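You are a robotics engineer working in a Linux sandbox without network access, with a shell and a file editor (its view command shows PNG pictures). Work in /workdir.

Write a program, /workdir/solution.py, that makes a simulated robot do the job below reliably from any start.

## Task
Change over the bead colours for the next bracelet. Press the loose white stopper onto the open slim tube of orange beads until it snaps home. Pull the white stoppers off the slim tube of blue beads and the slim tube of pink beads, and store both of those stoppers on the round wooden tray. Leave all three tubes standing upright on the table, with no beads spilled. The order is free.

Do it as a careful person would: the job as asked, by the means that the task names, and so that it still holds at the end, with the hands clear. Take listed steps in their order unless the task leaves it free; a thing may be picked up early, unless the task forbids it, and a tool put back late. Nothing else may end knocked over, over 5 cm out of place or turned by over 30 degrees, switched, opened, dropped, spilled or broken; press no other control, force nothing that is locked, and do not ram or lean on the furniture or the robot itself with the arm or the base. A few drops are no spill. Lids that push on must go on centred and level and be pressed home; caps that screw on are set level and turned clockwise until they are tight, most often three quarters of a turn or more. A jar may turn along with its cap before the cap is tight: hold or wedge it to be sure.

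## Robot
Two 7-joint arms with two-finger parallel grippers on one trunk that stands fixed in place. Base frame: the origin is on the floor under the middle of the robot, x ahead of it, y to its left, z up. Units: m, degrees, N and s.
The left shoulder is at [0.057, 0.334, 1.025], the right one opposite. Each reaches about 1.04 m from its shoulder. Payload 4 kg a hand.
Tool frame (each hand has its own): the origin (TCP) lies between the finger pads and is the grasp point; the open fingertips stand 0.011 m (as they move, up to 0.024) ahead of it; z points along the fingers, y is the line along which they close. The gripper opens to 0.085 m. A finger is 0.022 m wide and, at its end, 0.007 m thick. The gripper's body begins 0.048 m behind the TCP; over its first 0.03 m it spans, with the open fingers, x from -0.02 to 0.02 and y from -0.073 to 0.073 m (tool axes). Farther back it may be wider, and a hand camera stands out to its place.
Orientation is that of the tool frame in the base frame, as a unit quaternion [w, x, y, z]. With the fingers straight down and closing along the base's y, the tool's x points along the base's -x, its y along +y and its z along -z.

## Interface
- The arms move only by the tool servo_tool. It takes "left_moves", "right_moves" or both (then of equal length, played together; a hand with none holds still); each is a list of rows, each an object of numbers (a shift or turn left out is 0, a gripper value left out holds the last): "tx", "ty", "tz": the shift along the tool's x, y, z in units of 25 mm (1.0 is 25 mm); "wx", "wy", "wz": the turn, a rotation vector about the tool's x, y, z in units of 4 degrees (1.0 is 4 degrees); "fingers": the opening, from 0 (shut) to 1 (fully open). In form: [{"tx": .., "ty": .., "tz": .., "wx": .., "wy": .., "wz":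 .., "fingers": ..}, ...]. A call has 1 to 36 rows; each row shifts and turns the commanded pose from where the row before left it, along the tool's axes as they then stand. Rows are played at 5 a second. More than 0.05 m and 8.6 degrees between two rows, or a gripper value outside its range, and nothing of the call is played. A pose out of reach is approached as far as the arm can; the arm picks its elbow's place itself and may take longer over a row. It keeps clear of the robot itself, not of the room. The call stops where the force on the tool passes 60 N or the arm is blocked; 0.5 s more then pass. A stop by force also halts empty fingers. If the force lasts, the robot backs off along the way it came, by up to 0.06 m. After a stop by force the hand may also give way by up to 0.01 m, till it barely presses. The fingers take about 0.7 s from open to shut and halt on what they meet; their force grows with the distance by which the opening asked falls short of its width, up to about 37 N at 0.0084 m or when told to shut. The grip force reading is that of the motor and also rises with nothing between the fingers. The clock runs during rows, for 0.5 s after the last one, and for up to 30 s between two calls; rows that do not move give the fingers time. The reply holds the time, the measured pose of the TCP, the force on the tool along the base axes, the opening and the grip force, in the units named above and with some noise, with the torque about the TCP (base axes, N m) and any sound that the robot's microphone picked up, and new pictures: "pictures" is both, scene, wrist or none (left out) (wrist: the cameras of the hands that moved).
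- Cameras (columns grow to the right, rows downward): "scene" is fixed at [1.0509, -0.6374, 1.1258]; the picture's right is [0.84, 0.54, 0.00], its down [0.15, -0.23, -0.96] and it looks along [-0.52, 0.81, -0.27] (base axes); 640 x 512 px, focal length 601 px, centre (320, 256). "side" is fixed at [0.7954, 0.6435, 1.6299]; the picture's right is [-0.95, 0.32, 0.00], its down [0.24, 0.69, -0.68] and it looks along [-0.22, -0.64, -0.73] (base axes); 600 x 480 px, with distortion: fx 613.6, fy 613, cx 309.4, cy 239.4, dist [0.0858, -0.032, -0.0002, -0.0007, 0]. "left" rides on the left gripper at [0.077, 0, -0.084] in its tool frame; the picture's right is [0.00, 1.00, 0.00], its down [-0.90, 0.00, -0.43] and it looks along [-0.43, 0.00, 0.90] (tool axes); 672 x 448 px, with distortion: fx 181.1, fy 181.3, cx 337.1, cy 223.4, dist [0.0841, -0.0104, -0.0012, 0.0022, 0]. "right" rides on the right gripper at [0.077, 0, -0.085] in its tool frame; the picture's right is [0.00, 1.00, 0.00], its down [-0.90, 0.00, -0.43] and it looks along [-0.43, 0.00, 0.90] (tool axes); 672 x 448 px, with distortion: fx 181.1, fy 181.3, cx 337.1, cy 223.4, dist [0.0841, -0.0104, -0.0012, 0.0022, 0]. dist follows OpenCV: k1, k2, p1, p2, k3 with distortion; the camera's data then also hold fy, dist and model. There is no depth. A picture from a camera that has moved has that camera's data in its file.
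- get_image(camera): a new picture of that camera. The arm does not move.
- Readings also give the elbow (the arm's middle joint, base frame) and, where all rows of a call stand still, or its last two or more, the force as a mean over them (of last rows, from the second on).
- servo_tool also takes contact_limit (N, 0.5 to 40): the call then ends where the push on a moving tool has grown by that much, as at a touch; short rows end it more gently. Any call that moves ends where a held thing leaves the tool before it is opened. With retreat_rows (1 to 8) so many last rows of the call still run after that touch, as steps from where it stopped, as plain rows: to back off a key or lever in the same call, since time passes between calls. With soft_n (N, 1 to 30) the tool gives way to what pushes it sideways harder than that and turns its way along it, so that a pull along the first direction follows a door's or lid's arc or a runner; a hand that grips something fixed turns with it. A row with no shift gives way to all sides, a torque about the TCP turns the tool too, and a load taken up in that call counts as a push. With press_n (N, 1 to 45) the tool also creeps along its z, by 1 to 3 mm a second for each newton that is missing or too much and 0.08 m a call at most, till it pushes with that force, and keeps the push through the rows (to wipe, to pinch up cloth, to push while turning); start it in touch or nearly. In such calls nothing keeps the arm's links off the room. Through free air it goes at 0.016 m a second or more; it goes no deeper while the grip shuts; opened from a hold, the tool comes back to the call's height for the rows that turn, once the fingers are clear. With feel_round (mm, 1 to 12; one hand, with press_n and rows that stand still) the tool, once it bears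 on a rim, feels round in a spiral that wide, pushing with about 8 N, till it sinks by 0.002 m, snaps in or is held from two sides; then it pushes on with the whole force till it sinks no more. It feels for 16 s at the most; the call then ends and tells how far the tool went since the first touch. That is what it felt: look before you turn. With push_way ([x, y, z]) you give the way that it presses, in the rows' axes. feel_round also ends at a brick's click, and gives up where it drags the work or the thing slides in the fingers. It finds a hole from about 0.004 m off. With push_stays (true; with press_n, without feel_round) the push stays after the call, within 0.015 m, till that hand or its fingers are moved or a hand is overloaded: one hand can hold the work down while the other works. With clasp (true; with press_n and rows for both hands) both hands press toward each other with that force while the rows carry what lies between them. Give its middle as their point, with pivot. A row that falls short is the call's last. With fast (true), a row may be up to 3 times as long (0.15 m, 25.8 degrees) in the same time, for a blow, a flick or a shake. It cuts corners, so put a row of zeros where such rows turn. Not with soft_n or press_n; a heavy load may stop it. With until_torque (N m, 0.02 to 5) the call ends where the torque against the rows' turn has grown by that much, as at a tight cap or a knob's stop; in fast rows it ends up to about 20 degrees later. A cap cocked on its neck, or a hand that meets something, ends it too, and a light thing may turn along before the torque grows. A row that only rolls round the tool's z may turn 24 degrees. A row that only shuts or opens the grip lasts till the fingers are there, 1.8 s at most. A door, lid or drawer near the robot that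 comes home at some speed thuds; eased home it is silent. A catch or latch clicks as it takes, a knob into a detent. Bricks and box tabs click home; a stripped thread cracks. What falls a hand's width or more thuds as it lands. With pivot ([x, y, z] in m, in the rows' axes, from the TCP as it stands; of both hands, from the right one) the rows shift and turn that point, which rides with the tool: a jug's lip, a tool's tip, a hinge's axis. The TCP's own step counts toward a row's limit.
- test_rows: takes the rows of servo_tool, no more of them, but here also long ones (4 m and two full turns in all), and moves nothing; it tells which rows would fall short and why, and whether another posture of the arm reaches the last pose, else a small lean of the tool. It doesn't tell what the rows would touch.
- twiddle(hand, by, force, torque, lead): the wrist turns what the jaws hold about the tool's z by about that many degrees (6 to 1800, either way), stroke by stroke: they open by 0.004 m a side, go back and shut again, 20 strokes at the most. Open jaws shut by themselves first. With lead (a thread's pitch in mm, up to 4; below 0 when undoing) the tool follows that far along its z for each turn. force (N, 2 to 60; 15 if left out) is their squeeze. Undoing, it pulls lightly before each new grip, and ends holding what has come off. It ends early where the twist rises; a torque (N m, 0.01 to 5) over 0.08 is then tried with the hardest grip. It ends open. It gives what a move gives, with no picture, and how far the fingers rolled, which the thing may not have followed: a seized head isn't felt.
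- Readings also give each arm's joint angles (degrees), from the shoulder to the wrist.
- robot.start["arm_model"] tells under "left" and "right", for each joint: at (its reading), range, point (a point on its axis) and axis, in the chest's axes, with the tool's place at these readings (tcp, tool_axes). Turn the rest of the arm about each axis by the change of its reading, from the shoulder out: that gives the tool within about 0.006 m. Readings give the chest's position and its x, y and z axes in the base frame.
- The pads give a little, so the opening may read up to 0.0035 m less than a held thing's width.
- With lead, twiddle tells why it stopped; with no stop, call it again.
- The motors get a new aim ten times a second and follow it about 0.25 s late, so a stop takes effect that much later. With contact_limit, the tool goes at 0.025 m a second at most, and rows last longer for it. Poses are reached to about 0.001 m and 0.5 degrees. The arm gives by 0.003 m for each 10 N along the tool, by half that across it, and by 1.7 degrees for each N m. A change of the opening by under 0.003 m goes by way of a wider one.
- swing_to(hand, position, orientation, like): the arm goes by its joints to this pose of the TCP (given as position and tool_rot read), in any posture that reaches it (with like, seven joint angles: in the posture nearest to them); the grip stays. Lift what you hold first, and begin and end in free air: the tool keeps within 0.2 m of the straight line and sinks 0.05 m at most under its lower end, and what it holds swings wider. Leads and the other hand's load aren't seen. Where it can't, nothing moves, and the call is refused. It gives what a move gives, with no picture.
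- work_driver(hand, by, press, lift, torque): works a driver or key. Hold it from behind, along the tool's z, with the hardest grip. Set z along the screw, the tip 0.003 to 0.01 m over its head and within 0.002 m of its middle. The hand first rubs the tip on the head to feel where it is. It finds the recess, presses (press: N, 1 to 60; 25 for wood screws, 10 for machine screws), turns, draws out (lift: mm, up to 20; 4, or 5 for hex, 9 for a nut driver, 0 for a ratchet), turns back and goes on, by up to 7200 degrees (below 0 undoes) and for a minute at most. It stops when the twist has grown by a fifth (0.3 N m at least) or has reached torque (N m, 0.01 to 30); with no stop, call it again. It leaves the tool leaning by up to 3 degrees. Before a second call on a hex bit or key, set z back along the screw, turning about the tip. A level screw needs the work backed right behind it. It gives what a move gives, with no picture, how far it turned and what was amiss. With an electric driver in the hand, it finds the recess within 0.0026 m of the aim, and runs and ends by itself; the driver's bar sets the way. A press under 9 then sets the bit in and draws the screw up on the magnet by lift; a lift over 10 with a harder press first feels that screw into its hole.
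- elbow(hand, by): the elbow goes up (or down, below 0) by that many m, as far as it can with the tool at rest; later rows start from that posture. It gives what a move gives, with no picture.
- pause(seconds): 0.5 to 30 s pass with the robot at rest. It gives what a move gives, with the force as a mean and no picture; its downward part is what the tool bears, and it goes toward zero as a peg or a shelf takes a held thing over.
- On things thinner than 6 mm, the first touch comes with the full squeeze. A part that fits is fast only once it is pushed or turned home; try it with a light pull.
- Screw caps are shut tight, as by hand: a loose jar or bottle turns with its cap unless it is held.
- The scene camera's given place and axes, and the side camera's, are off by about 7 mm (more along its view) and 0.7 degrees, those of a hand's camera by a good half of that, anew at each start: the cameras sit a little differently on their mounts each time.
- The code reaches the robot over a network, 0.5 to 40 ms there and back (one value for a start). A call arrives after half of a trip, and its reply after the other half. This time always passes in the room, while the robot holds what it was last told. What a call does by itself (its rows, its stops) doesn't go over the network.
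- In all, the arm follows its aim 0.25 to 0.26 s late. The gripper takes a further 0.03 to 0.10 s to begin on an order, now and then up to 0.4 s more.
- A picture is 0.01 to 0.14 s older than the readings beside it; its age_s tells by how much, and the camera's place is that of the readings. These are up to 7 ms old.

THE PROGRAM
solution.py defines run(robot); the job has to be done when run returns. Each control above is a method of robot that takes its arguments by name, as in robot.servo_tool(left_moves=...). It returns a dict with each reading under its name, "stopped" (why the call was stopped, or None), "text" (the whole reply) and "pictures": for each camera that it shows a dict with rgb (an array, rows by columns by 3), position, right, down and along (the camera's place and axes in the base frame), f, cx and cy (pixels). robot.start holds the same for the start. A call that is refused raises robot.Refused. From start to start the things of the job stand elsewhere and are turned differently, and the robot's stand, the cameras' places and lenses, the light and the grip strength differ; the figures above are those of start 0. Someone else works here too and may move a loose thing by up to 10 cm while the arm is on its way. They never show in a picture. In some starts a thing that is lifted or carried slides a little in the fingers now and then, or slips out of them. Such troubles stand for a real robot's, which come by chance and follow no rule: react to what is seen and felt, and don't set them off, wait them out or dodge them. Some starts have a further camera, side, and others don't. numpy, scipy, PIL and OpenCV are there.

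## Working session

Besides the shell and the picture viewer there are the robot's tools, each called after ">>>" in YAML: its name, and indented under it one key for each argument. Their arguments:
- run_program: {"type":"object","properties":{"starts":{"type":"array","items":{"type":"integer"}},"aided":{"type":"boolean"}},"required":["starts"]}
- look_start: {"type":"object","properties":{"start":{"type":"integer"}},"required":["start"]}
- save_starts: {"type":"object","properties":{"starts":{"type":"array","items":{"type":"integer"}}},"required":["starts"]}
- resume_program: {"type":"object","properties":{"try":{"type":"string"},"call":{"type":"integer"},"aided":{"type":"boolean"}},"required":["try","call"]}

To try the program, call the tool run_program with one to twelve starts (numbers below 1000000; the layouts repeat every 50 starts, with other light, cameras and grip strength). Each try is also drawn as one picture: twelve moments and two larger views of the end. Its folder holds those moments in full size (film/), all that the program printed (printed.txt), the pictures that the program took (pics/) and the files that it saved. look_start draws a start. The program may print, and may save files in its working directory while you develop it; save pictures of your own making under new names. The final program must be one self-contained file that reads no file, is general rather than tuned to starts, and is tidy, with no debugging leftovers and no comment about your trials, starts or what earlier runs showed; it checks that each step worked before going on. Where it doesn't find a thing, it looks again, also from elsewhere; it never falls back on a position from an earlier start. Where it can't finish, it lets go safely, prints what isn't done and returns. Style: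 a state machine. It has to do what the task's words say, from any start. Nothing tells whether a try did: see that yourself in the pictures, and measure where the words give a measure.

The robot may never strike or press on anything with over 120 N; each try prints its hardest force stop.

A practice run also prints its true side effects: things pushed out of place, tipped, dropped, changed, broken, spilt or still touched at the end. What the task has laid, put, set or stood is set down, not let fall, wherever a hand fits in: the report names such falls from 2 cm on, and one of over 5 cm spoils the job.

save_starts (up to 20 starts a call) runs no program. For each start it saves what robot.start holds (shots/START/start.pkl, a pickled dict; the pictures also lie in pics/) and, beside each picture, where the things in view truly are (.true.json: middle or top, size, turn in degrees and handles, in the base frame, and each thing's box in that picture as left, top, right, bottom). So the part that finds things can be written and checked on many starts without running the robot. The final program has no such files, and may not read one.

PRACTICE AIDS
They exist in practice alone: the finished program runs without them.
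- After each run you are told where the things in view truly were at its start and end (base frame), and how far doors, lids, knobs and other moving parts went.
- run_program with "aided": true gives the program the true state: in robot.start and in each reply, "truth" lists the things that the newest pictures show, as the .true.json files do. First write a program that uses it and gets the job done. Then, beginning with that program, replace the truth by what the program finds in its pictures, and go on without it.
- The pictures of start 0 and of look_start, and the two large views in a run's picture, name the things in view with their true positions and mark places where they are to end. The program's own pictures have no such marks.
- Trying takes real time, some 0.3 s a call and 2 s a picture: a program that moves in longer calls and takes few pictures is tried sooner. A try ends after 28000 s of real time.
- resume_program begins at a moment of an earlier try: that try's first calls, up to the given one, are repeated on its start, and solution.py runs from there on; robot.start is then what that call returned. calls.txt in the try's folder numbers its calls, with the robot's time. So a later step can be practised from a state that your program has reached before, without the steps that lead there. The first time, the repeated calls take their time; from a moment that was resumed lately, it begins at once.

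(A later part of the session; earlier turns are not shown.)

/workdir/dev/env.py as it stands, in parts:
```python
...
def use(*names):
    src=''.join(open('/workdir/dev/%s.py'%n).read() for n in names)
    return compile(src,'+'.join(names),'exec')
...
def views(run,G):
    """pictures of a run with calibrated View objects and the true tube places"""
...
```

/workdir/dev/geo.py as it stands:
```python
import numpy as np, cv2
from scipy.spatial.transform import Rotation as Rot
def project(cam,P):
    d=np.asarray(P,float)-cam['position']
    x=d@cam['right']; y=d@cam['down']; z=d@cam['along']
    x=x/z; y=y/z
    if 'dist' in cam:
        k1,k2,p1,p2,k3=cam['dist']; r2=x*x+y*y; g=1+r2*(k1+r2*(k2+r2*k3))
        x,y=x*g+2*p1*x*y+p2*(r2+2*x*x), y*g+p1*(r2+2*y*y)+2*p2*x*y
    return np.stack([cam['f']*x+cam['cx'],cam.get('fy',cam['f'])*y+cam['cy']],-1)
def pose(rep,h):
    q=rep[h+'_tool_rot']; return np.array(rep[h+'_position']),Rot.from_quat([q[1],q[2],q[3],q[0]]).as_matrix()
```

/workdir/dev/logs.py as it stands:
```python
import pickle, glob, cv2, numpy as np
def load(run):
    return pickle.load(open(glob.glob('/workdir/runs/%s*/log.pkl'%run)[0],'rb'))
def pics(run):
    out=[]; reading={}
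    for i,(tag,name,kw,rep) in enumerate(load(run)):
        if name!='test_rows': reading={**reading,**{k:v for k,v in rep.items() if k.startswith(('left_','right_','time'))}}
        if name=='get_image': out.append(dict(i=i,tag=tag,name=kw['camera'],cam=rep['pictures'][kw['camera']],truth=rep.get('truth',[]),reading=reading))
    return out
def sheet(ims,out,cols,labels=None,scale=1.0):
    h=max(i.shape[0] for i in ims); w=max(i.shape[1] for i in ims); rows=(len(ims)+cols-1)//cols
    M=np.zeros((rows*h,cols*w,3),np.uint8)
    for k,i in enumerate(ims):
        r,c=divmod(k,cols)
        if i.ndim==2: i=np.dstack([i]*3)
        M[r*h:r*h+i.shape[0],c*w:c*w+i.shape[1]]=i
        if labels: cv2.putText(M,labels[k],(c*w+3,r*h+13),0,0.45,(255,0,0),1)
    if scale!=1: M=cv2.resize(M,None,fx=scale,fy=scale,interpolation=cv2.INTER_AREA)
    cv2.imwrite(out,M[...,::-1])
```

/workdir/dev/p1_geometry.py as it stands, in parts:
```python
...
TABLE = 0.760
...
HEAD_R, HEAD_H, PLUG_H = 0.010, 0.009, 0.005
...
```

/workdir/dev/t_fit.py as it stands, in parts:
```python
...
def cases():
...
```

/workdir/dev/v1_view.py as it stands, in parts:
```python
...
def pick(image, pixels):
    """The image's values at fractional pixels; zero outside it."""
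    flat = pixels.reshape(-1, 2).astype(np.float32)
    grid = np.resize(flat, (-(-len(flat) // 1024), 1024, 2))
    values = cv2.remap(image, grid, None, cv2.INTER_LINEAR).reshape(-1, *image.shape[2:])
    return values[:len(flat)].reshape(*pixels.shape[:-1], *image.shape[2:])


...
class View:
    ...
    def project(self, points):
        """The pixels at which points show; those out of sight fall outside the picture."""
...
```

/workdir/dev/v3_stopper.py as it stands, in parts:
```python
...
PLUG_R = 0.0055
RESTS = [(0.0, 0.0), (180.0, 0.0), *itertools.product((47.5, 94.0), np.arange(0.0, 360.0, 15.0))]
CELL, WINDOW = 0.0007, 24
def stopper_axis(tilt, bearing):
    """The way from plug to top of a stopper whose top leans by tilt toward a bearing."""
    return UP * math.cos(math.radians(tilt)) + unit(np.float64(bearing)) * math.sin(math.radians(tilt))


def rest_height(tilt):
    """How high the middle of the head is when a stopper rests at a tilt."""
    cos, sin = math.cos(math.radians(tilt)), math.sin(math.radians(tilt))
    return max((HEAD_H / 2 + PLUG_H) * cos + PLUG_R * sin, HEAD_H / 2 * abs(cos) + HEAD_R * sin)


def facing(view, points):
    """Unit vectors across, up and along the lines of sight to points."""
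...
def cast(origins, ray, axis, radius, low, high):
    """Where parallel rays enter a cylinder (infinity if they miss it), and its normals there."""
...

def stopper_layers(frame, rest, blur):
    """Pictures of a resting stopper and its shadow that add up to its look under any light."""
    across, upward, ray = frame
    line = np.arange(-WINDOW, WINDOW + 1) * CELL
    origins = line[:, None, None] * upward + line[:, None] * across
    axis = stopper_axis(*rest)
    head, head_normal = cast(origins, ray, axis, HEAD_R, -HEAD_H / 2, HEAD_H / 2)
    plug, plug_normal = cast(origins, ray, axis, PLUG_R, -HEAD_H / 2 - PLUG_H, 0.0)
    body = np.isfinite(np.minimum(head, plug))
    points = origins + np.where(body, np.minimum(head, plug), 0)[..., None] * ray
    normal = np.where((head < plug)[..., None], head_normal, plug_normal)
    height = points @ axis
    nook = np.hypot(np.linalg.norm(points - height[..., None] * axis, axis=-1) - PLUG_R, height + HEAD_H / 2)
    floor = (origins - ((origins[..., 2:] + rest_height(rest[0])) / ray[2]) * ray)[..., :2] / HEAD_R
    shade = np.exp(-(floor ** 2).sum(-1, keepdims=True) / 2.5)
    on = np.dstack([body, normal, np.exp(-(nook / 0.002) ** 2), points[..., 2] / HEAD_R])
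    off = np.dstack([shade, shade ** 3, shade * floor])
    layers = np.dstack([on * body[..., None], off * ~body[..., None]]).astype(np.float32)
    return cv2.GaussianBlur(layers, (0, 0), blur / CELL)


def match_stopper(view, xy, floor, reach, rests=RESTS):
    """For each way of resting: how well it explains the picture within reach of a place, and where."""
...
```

```bash
cd /workdir/dev; cat > t_tmp.py <<'E'
from t_fit import *
import t_fit
G=t_fit.__dict__
G['WARMTH']=1.5; G['BLUR']=0.55
def show(view,xy,rest):
    f,pl=match_stopper(view,xy,TABLE,0.006,[rest])
    centre=np.append(pl[0],TABLE+rest_height(rest[0])); frame=across,upward,ray=facing(view,centre)
    line=np.arange(-WINDOW,WINDOW+1)*CELL
    pixels=view.project(centre+line[:,None,None]*upward+line[:,None]*across)
    pixel=CELL*len(line)/math.sqrt(abs(np.linalg.det([pixels[-1,0]-pixels[0,0],pixels[0,-1]-pixels[0,0]]))+1)
    patch=pick(view.rgb,pixels); g=patch.mean(2); w=patch[...,0]-patch[...,2]
    L=stopper_layers(frame,rest,0.55*pixel); r,c=np.mgrid[-WINDOW:WINDOW+1,-WINDOW:WINDOW+1]
    A=np.dstack([L,np.ones_like(r),r,c]).reshape(g.size,-1)
    m=(A@np.linalg.lstsq(A,g.ravel(),rcond=1e-4)[0]).reshape(g.shape)
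    out=[(g-.4)*280,(m-.4)*280,128+(g-m)*700,128+w*1500]
    return [cv2.resize(o.clip(0,255).astype(np.uint8),(150,150),interpolation=cv2.INTER_NEAREST) for o in out]
ims=[];lab=[]
K=cases()
for i in [0,1,3,6,11,13,16,19,21,22,29,30,31,32]:
    k=K[i]; rest=({0:0,48:47.5,47:47.5,94:94,180:180}[k['tilt']],k['phi'])
    ims+=show(k['v']['near'],k['c'][:2],rest); lab+=[k['run'][4:]+' '+k['tag'],'','','']
sheet(ims,'m1.png',8,lab)
E
python t_tmp.py
```

```text
(no output)
```

View /workdir/dev/m1.png

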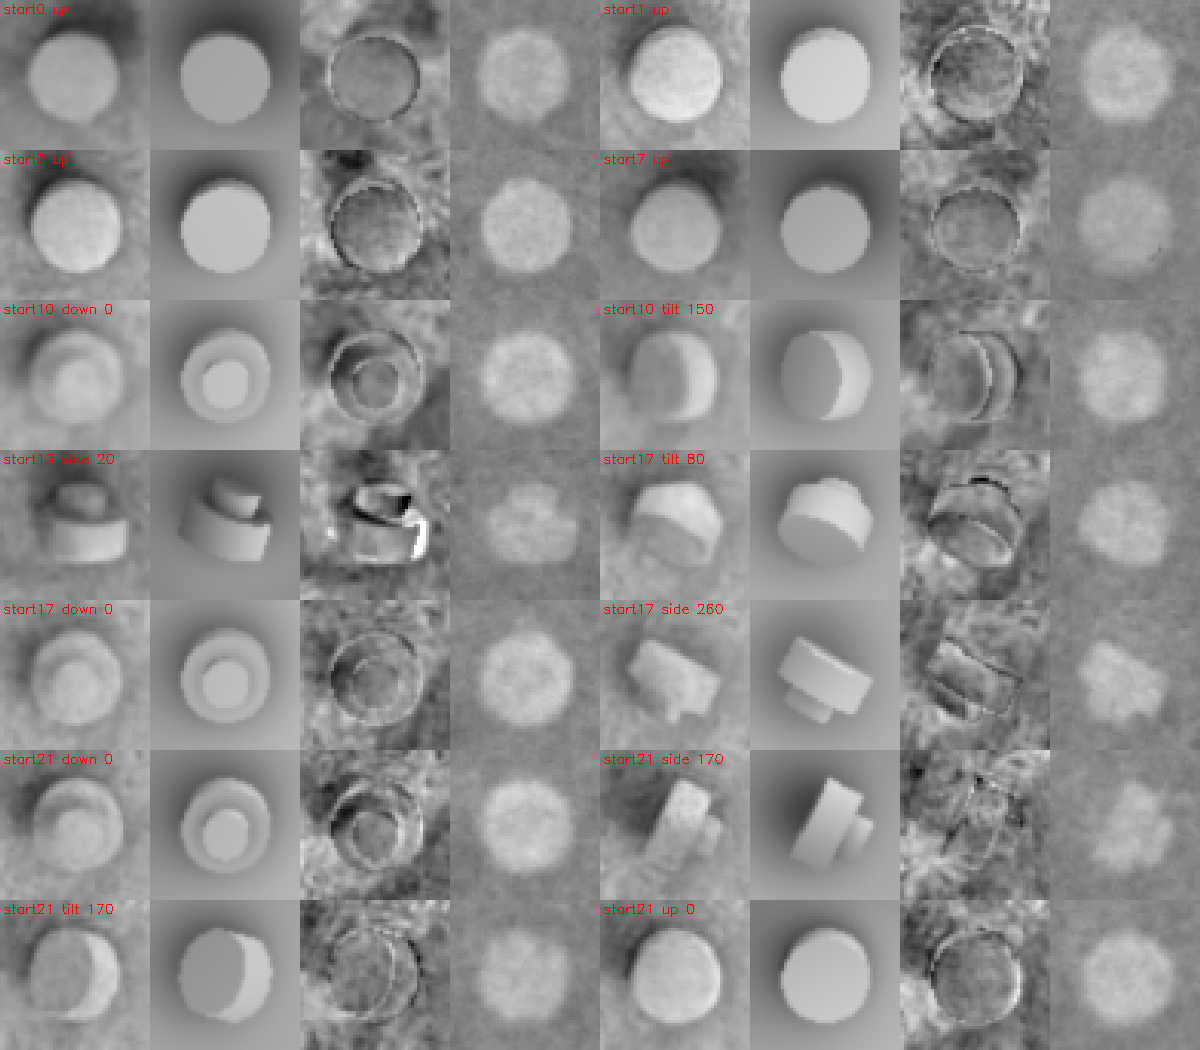

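```bash
cd /workdir/dev; python - <<'E'
s=open('v3_stopper.py').read()
a=s.index('def stopper_layers'); 
s=s[:a]+'''def sharpened(image):
    """An image without its smooth shading."""
    return image - KEEP * cv2.GaussianBlur(image, (0, 0), HIGH / CELL, borderType=cv2.BORDER_REPLICATE)


def stopper_layers(frame, rest, blur):
    """Pictures of a resting stopper that add up to its look under any light."""
    across, upward, ray = frame
    line = np.arange(-2 * WINDOW - 0.5, 2 * WINDOW + 1) * CELL / 2
    origins = line[:, None, None] * upward + line[:, None] * across
    axis = stopper_axis(*rest)
    head, head_normal = cast(origins, ray, axis, HEAD_R, -HEAD_H / 2, HEAD_H / 2)
    plug, plug_normal = cast(origins, ray, axis, PLUG_R, -HEAD_H / 2 - PLUG_H, 0.0)
    body = np.isfinite(np.minimum(head, plug))
    points = origins + np.where(body, np.minimum(head, plug), 0)[..., None] * ray
    normal = np.where((head < plug)[..., None], head_normal, plug_normal)
    height = points @ axis
    nook = np.hypot(np.linalg.norm(points - height[..., None] * axis, axis=-1) - PLUG_R, height + HEAD_H / 2)
    flat = origins @ np.column_stack([across, upward]) / HEAD_R
    shadow = np.exp(-(flat ** 2).sum(-1, keepdims=True) / 2.5) * np.dstack([~body, flat])
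    on = np.dstack([body, normal, np.exp(-(nook / 0.002) ** 2), flat])
    layers = np.dstack([on * body[..., None], shadow * ~body[..., None]]).astype(np.float32)
    layers = layers.reshape(2 * WINDOW + 1, 2, 2 * WINDOW + 1, 2, -1).mean((1, 3))
    return sharpened(cv2.GaussianBlur(layers, (0, 0), blur / CELL))


def match_stopper(view, xy, floor, reach, rests=RESTS):
    """For each way of resting: how well it explains the picture within reach of a place, and where."""
    centre = np.append(xy, floor + 0.008)
    frame = across, upward, ray = facing(view, centre)
    slack = round(reach / CELL)
    line = np.arange(-WINDOW - slack, WINDOW + slack + 1) * CELL
    pixels = view.project(centre + line[:, None, None] * upward + line[:, None] * across)
    pixel = CELL * len(line) / math.sqrt(abs(np.linalg.det([pixels[-1, 0] - pixels[0, 0], pixels[0, -1] - pixels[0, 0]])) + 1)
    patch = pick(view.rgb, pixels)
    foreign = (patch.max(2) < 0.42) | (np.ptp(patch, axis=2) > 0.17)
    foreign = ndimage.binary_dilation(foreign, iterations=math.ceil(1.5 * pixel / CELL))
    if foreign.mean() > 0.6:
        return np.zeros(len(rests)), np.tile(xy, (len(rests), 1))
    patch = patch[tuple(ndimage.distance_transform_edt(foreign, return_distances=False, return_indices=True))]
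    rows, columns = np.mgrid[-WINDOW:WINDOW + 1, -WINDOW:WINDOW + 1]
    round_window = np.hypot(rows, columns) <= WINDOW - TRIM
    channels = np.array([sharpened(patch.mean(2)), sharpened(WARMTH * (patch[..., 0] - patch[..., 2]))])
    windows = sliding_window_view(channels, rows.shape, axis=(1, 2))[..., round_window]
    windows = windows - windows.mean(-1, keepdims=True)
    energy = (windows ** 2).sum((0, 3)) + round_window.sum() * 0.005 ** 2
    fits, places = [], []
    for rest in rests:
        layers = stopper_layers(frame, rest, BLUR * pixel)[round_window]
        layers -= layers.mean(0)
        basis = layers @ np.linalg.inv(np.linalg.cholesky(layers.T @ layers + RIDGE * np.eye(10, dtype=np.float32))).T
        fit = -np.log(1 - ((windows @ basis) ** 2).sum((0, 3)) / energy)
        peak = np.array(np.unravel_index(fit.argmax(), fit.shape))
        seen = centre + CELL * (peak - slack) @ [upward, across] - view.position
        places.append((view.position + seen * (floor + rest_height(rest[0]) - view.position[2]) / seen[2])[:2])
        fits.append(fit.max())
    return np.array(fits), np.array(places)
'''
open('v3_stopper.py','w').write(s)
E
cat > t_fit2.py <<'E'
from t_fit import *
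import t_fit
G=t_fit.__dict__
K=cases(); T=np.array([r[0] for r in RESTS])
def test(verbose=False,names=('hover','near'),**kw):
    G.update(dict(WARMTH=1.5,BLUR=.7,KEEP=1.,HIGH=.002,RIDGE=.05,TRIM=2)); G.update(kw)
    M={n:[] for n in names+('sum',)}; E=[]
    for k in K:
        tilt={0:0,48:47.5,47:47.5,94:94,180:180}[k['tilt']]
        H=k['c']+0.0025*stopper_axis(k['tilt'],k['phi']); tot=0; s='%-11s %-9s %3d'%(k['run'],k['tag'],k['tilt'])
        for n in names:
            f,pl=match_stopper(k['v'][n],k['c'][:2]+[.002,-.001],TABLE,0.005); tot=tot+f
            M[n].append(f[T==tilt].max()-f[T!=tilt].max()); b=f.argmax()
            s+=' | %s %3d %3d %.2f %5.2f %4.1f'%(n[0],RESTS[b][0],RESTS[b][1],f[b],M[n][-1],1000*np.linalg.norm(pl[b]-H[:2]))
        M['sum'].append(tot[T==tilt].max()-tot[T!=tilt].max())
        if verbose: print(s,'%.2f'%M['sum'][-1])
    print(kw,{n:(int((np.array(m)<0).sum()),round(min(m),2),round(float(np.percentile(m,20)),2),round(float(np.median(m)),2)) for n,m in M.items()},flush=True)
if __name__=='__main__':
    for kw in [{},dict(BLUR=1.0),dict(HIGH=.0012),dict(HIGH=.0035),dict(WARMTH=0.),dict(WARMTH=3.),dict(RIDGE=.5),dict(KEEP=.8)]: test(**kw)
E
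export OMP_NUM_THREADS=1; time python t_fit2.py
```

```text
{} {'hover': (3, np.float64(-0.11), 0.1, 0.27), 'near': (0, np.float64(0.0), 0.09, 0.29), 'sum': (1, np.float64(-0.06), 0.19, 0.53)}
{'BLUR': 1.0} {'hover': (4, np.float64(-0.02), 0.04, 0.27), 'near': (1, np.float64(-0.01), 0.06, 0.28), 'sum': (2, np.float64(-0.02), 0.12, 0.57)}
{'HIGH': 0.0012} {'hover': (3, np.float64(-0.09), 0.07, 0.21), 'near': (0, np.float64(0.0), 0.07, 0.23), 'sum': (1, np.float64(-0.04), 0.16, 0.39)}
{'HIGH': 0.0035} {'hover': (4, np.float64(-0.02), 0.05, 0.3), 'near': (0, np.float64(0.0), 0.1, 0.36), 'sum': (0, np.float64(0.02), 0.22, 0.73)}
{'WARMTH': 0.0} {'hover': (3, np.float64(-0.11), 0.1, 0.28), 'near': (0, np.float64(0.0), 0.1, 0.3), 'sum': (1, np.float64(-0.06), 0.2, 0.55)}
{'WARMTH': 3.0} {'hover': (3, np.float64(-0.1), 0.08, 0.24), 'near': (0, np.float64(0.0), 0.08, 0.27), 'sum': (1, np.float64(-0.07), 0.17, 0.5)}
{'RIDGE': 0.5} {'hover': (3, np.float64(-0.11), 0.07, 0.25), 'near': (0, np.float64(0.0), 0.09, 0.28), 'sum': (2, np.float64(-0.06), 0.19, 0.45)}
{'KEEP': 0.8} {'hover': (2, np.float64(-0.04), 0.05, 0.26), 'near': (1, np.float64(-0.0), 0.1, 0.33), 'sum': (0, np.float64(0.03), 0.18, 0.61)}
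real	2m26.351s
user	2m20.389s
sys	0m1.782s
```

```bash
cd /workdir/dev; export OMP_NUM_THREADS=1; python -c "
from t_fit2 import *
test(True,('left','right','hover','near'),HIGH=.003)
"
```

```text
Traceback (most recent call last):
  File "<string>", line 2, in <module>
    from t_fit2 import *
  File "/workdir/dev/t_fit2.py", line 4, in <module>
    K=cases(); T=np.array([r[0] for r in RESTS])
  File "/workdir/dev/t_fit.py", line 6, in cases
    if os.path.exists('/tmp/cases.pkl'): return pickle.load(open('/tmp/cases.pkl','rb'))
                                                ~~~~~~~~~~~^^^^^^^^^^^^^^^^^^^^^^^^^^^^^
AttributeError: Can't get attribute 'View' on <module '__main__' (<class '_frozen_importlib.BuiltinImporter'>)>
```

```bash
cd /workdir/dev; export OMP_NUM_THREADS=1; cat > t_tmp.py <<'E'
from t_fit import *
from t_fit2 import test
test(True,('left','right','hover','near'),HIGH=.003)
E
python t_tmp.py
```

```text
006_start0  up          0 | l   0   0 1.40  0.30  0.9 | r   0   0 1.72  0.04  2.2 | h 180   0 2.30 -0.04  1.3 | n   0   0 2.00  0.20  0.4 0.50
007_start1  up          0 | l   0   0 1.22  0.16  3.5 | r  47 210 1.44 -0.01  0.9 | h   0   0 1.89  0.01  2.3 | n   0   0 1.54  0.04  1.6 0.36
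007_start2  up          0 | l  94 105 1.03 -0.05  9.9 | r   0   0 2.23  0.11  1.9 | h 180   0 2.02 -0.05  1.6 | n   0   0 1.77  0.05  1.0 0.33
007_start3  up          0 | l   0   0 1.13  0.15  3.0 | r  94  15 1.26 -0.04  6.0 | h   0   0 2.50  0.17  1.2 | n   0   0 1.74  0.05  0.8 0.66
007_start4  up          0 | l   0   0 1.66  0.26  2.4 | r  47 255 1.79 -0.09  3.1 | h   0   0 2.14  0.15  0.6 | n   0   0 1.81  0.16  1.3 0.59
007_start5  up          0 | l   0   0 1.46  0.19  5.7 | r   0   0 1.74  0.16  1.8 | h 180   0 2.19 -0.04  3.4 | n   0   0 1.88  0.12  1.4 0.60
007_start7  up          0 | l   0   0 1.37  0.20  1.5 | r   0   0 1.69  0.05  0.9 | h   0   0 2.14  0.08  0.6 | n   0   0 1.80  0.34  0.3 0.73
007_start8  up          0 | l   0   0 1.44  0.14  3.4 | r   0   0 1.67  0.07  1.0 | h   0   0 2.34  0.13  1.1 | n   0   0 1.69  0.08  1.0 0.42
007_start9  up          0 | l 180   0 1.21 -0.00  3.9 | r   0   0 1.85  0.11  2.9 | h   0   0 1.91  0.15  1.1 | n   0   0 1.63  0.08  0.4 0.34
008_start10 tilt -30   48 | l  47 165 1.47  0.27 10.8 | r  47 330 1.59  0.24  2.0 | h  47 315 1.87  0.68  1.7 | n  47 315 1.43  0.29  0.6 1.09
008_start10 side -30   94 | l  47   0 1.22 -0.04 11.5 | r  94 330 1.20  0.03  1.4 | h  94 330 1.29  0.38  2.5 | n  94 330 1.12  0.60  0.3 1.11
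008_start10 down 0    180 | l   0   0 0.89 -0.05  2.5 | r  47 165 1.11 -0.10  2.2 | h 180   0 1.24  0.02  2.1 | n 180   0 1.29  0.18  1.9 0.43
008_start10 side 150   94 | l  94 150 1.32  0.14  7.1 | r  94 150 1.71  0.49  4.8 | h  94 150 1.57  0.35  1.8 | n  94 150 1.49  0.62  1.0 1.76
008_start10 tilt 150   47 | l  47 120 1.33  0.34  8.0 | r  47 135 1.58  0.33  3.7 | h  47 150 1.78  0.28  2.5 | n  47 150 1.58  0.31  0.6 1.20
008_start10 up 0      180 | l  47 120 0.85 -0.02  5.5 | r 180   0 1.47  0.06  2.9 | h 180   0 1.28  0.08  2.0 | n 180   0 1.04  0.38  1.4 0.94
008_start13 tilt 20    48 | l   0   0 1.49 -0.02  5.6 | r  47   0 1.36  0.11  0.2 | h  47   0 2.00  0.70  0.2 | n  47   0 1.73  0.75  1.1 1.74
008_start13 side 20    94 | l  94  15 1.11  0.21  4.5 | r  94   0 1.70  0.27  0.3 | h  94   0 1.60  0.92  0.5 | n  94   0 1.15  0.45  0.2 2.22
008_start15 tilt -40   48 | l  94 180 0.77 -0.01  5.1 | r  47 315 1.26  0.06  1.9 | h  47 315 1.95  0.84  2.8 | n  47 315 1.89  0.75  1.3 2.03
008_start16 tilt -10   48 | l   0   0 1.75 -0.14  4.4 | r  47   0 1.42  0.04  2.2 | h  47   0 1.77  0.50  0.8 | n  47 345 1.61  0.52  0.5 0.53
008_start17 tilt 80    48 | l  47 165 1.10  0.05  1.4 | r  47  90 1.36  0.30  1.0 | h  47  90 1.63  0.29  0.4 | n  47  90 1.53  0.36  0.4 1.16
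008_start17 side 80    94 | l  94  75 1.66  0.53  1.7 | r  94  75 1.67  0.30  1.8 | h  94  75 1.56  0.53  1.3 | n  94  75 1.23  0.74  0.7 2.53
008_start17 down 0    180 | l 180   0 1.11  0.29  1.3 | r 180   0 1.35  0.14  1.7 | h 180   0 1.24  0.06  1.7 | n 180   0 1.44  0.31  1.6 0.99
008_start17 side 260   94 | l  94 255 1.00  0.15  2.1 | r  94 285 1.30  0.11  2.6 | h  94 255 1.48  0.77  1.2 | n  94 255 1.28  0.64  0.8 1.78
008_start17 tilt 260   48 | l  47 255 1.07  0.17  1.8 | r  47 255 2.63  0.53  3.2 | h  47 255 2.06  0.63  2.5 | n  47 270 1.72  0.76  1.3 2.16
008_start17 up 0        0 | l   0   0 1.31  0.17  1.6 | r   0   0 2.25  0.10  3.0 | h   0   0 2.19  0.10  1.3 | n   0   0 1.85  0.00  1.3 0.44
008_start19 tilt -40   48 | l  94 120 1.11 -0.10  3.5 | r  47 330 1.48  0.13  2.4 | h  47 330 1.80  0.79  2.3 | n  47 330 1.69  0.69  1.9 1.99
008_start19 side -40   94 | l  47  15 1.52 -0.22  2.8 | r  94 330 1.01  0.08  2.7 | h  94 315 1.19  0.63  2.6 | n  94 330 1.07  0.45  1.3 1.46
008_start21 tilt -10   48 | l  47 345 0.79  0.18  2.7 | r  47 345 1.35  0.03  1.7 | h  47 345 1.77  0.63  1.6 | n  47 345 1.57  0.54  0.9 1.98
008_start21 side -10   94 | l  94 180 0.96  0.05  6.5 | r  94 345 1.51  0.71  1.3 | h  94 345 1.31  0.59  1.7 | n  94 345 1.11  0.62  0.8 2.04
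008_start21 down 0    180 | l 180   0 1.41  0.52  0.9 | r 180   0 0.94  0.12  3.4 | h 180   0 1.36  0.28  1.5 | n 180   0 1.20  0.18  1.7 1.21
008_start21 side 170   94 | l  47 165 0.93 -0.02  5.3 | r  94 165 1.64  0.56  2.2 | h  94 165 1.49  0.41  1.1 | n  94 165 1.46  0.66  1.6 2.05
008_start21 tilt 170   48 | l  47 255 1.23  0.05  6.8 | r  47 180 1.72  0.52  2.3 | h  47 165 1.57  0.31  1.6 | n  47 165 1.48  0.37  1.4 1.13
008_start21 up 0        0 | l   0   0 1.16  0.17  1.1 | r   0   0 1.78  0.16  1.0 | h   0   0 2.12  0.02  1.2 | n   0   0 1.57  0.00  0.9 0.35
{'HIGH': 0.003} {'left': (11, np.float64(-0.22), -0.02, 0.15), 'right': (4, np.float64(-0.1), 0.04, 0.11), 'hover': (3, np.float64(-0.05), 0.07, 0.29), 'near': (0, np.float64(0.0), 0.1, 0.36), 'sum': (0, np.float64(0.33), 0.46, 1.11)}
```

```bash
cd /workdir/dev; export OMP_NUM_THREADS=1; cat > t_tmp.py <<'E'
from t_fit import *
K=cases()
X,Y=np.meshgrid(np.arange(1.05,.38,-.002),np.arange(.6,-.6,-.002),indexing='ij')
pts=np.dstack([X,Y,np.full(X.shape,.768)])
ims=[];lab=[]
for i in (9,28):
    k=K[i]
    for n in ('left','right'):
        v=k['v'][n]; o=pick(v.rgb,v.project(pts)); w=o[...,0]-o[...,2]
        a=(o*190).clip(0,255).astype(np.uint8); b=np.dstack([(128+w*2000).clip(0,255).astype(np.uint8)]*3)
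        for im in (a,b):
            im=im.copy(); cv2.circle(im,(int((.6-k['c'][1])/.002),int((1.05-k['c'][0])/.002)),16,(255,0,0),1); ims.append(im); lab.append(k['run']+n)
sheet(ims,'m1.png',2,lab)
E
python t_tmp.py
```

```text
(no output)
```

View /workdir/dev/m1.png

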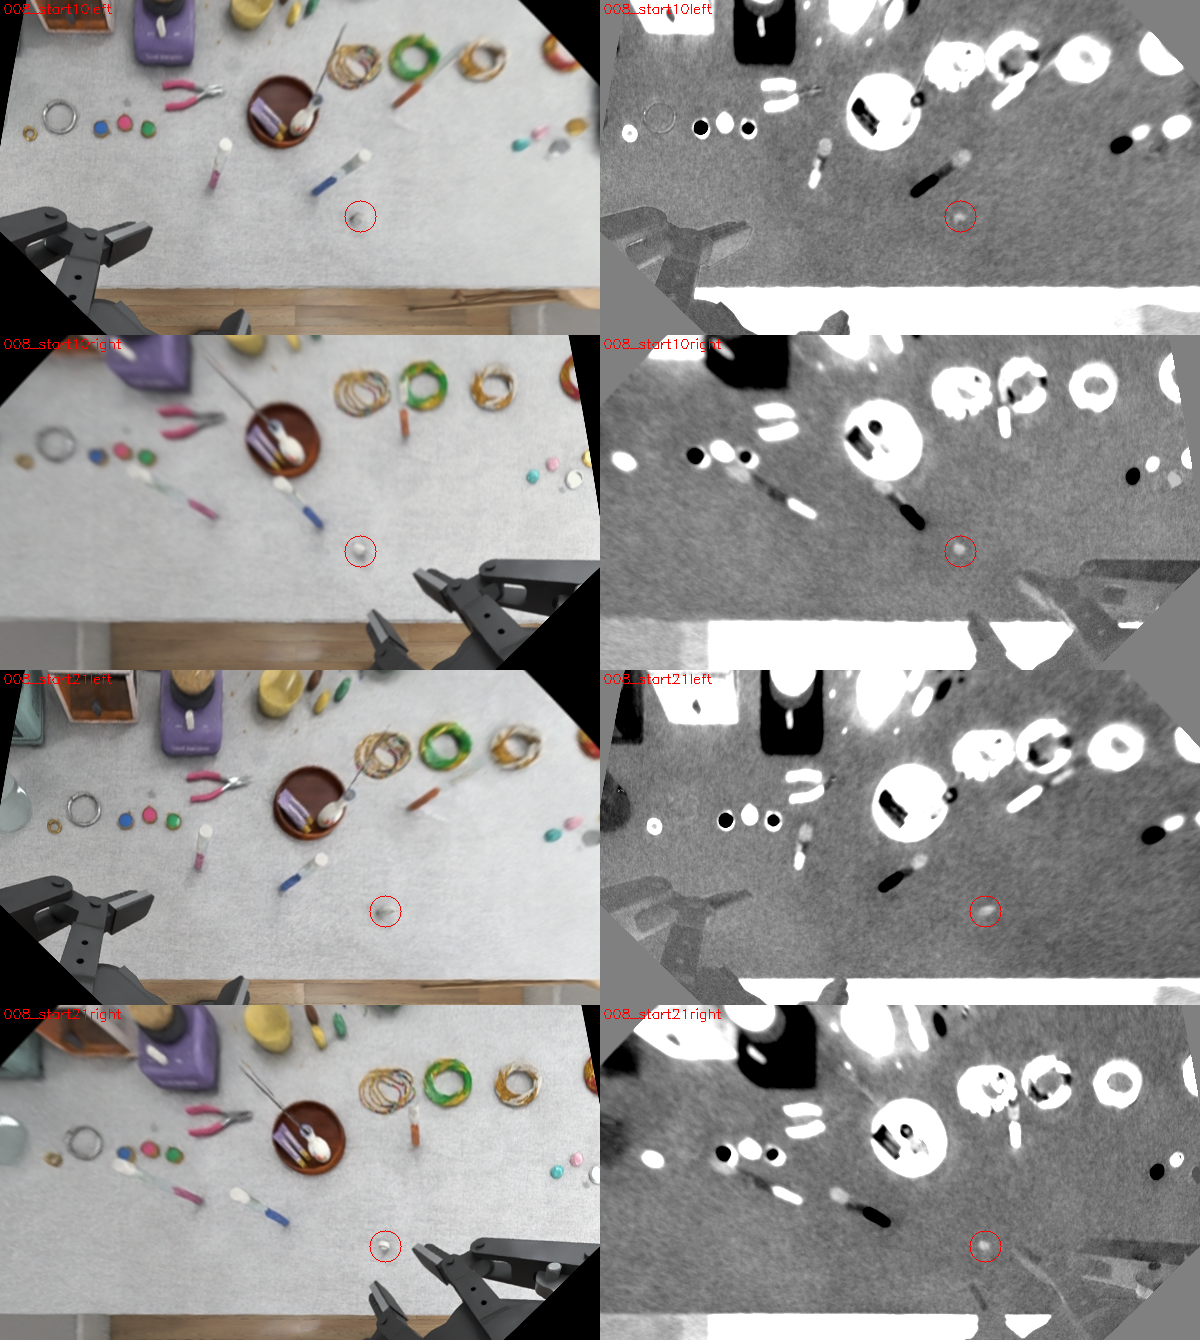

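```bash
cd /workdir/dev; export OMP_NUM_THREADS=1; cat > t_tmp.py <<'E'
from env import *
exec(use('p1_geometry','v1_view','v2_tubes'))
X,Y=np.meshgrid(np.arange(.1,-.1,-.001),np.arange(.1,-.1,-.001),indexing='ij')
ims=[];lab=[]
for run in ['006_start0','007_start1','007_start4','007_start7','007_start9']:
    P=views(run,globals())
    sel=[p for p in P if (p['tag'],p['name']) in [('survey','left'),('survey','right'),('blue tray look','left'),('pink tray look','left'),('final','left'),('final','right')]]
    for p in (sel*3)[:6]:
        v=p['view']; pts=np.dstack([X+p['tray'][0],Y+p['tray'][1],np.full(X.shape,.770)]); o=pick(v.rgb,v.project(pts))
        im=(o*190).clip(0,255).astype(np.uint8); 
        for a in range(0,360,10): cv2.circle(im,(int(round(100+70*np.cos(np.radians(a)))),int(round(100+70*np.sin(np.radians(a))))),0,(0,255,0),-1)
        ims.append(im); lab.append(run[9:]+p['tag']+p['name'][0])
        print(run,p['tag'],np.median(o[70:100,100:130].reshape(-1,3),0).round(2)*100,np.median(o[33:37,90:110].reshape(-1,3),0).round(2)*100)
sheet(ims,'m1.png',6,lab)
E
python t_tmp.py | awk 'NR%3==0'
```

```text
006_start0 final [47. 33. 30.] [35. 21. 18.]
006_start0 survey [43. 24. 18.] [0. 0. 0.]
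007_start1 blue tray look [42. 24. 19.] [25. 11.  6.]
007_start1 final [0. 0. 0.] [0. 0. 0.]
007_start4 blue tray look [41. 22. 17.] [41. 26. 20.]
007_start4 final [43. 33. 30.] [65. 57. 54.]
007_start7 blue tray look [43. 25. 20.] [26. 11.  7.]
007_start7 final [37. 21. 16.] [20.  7.  4.]
007_start9 final [42. 29. 29.] [27. 11.  5.]
007_start9 survey [44. 23. 17.] [24.  8.  2.]
```

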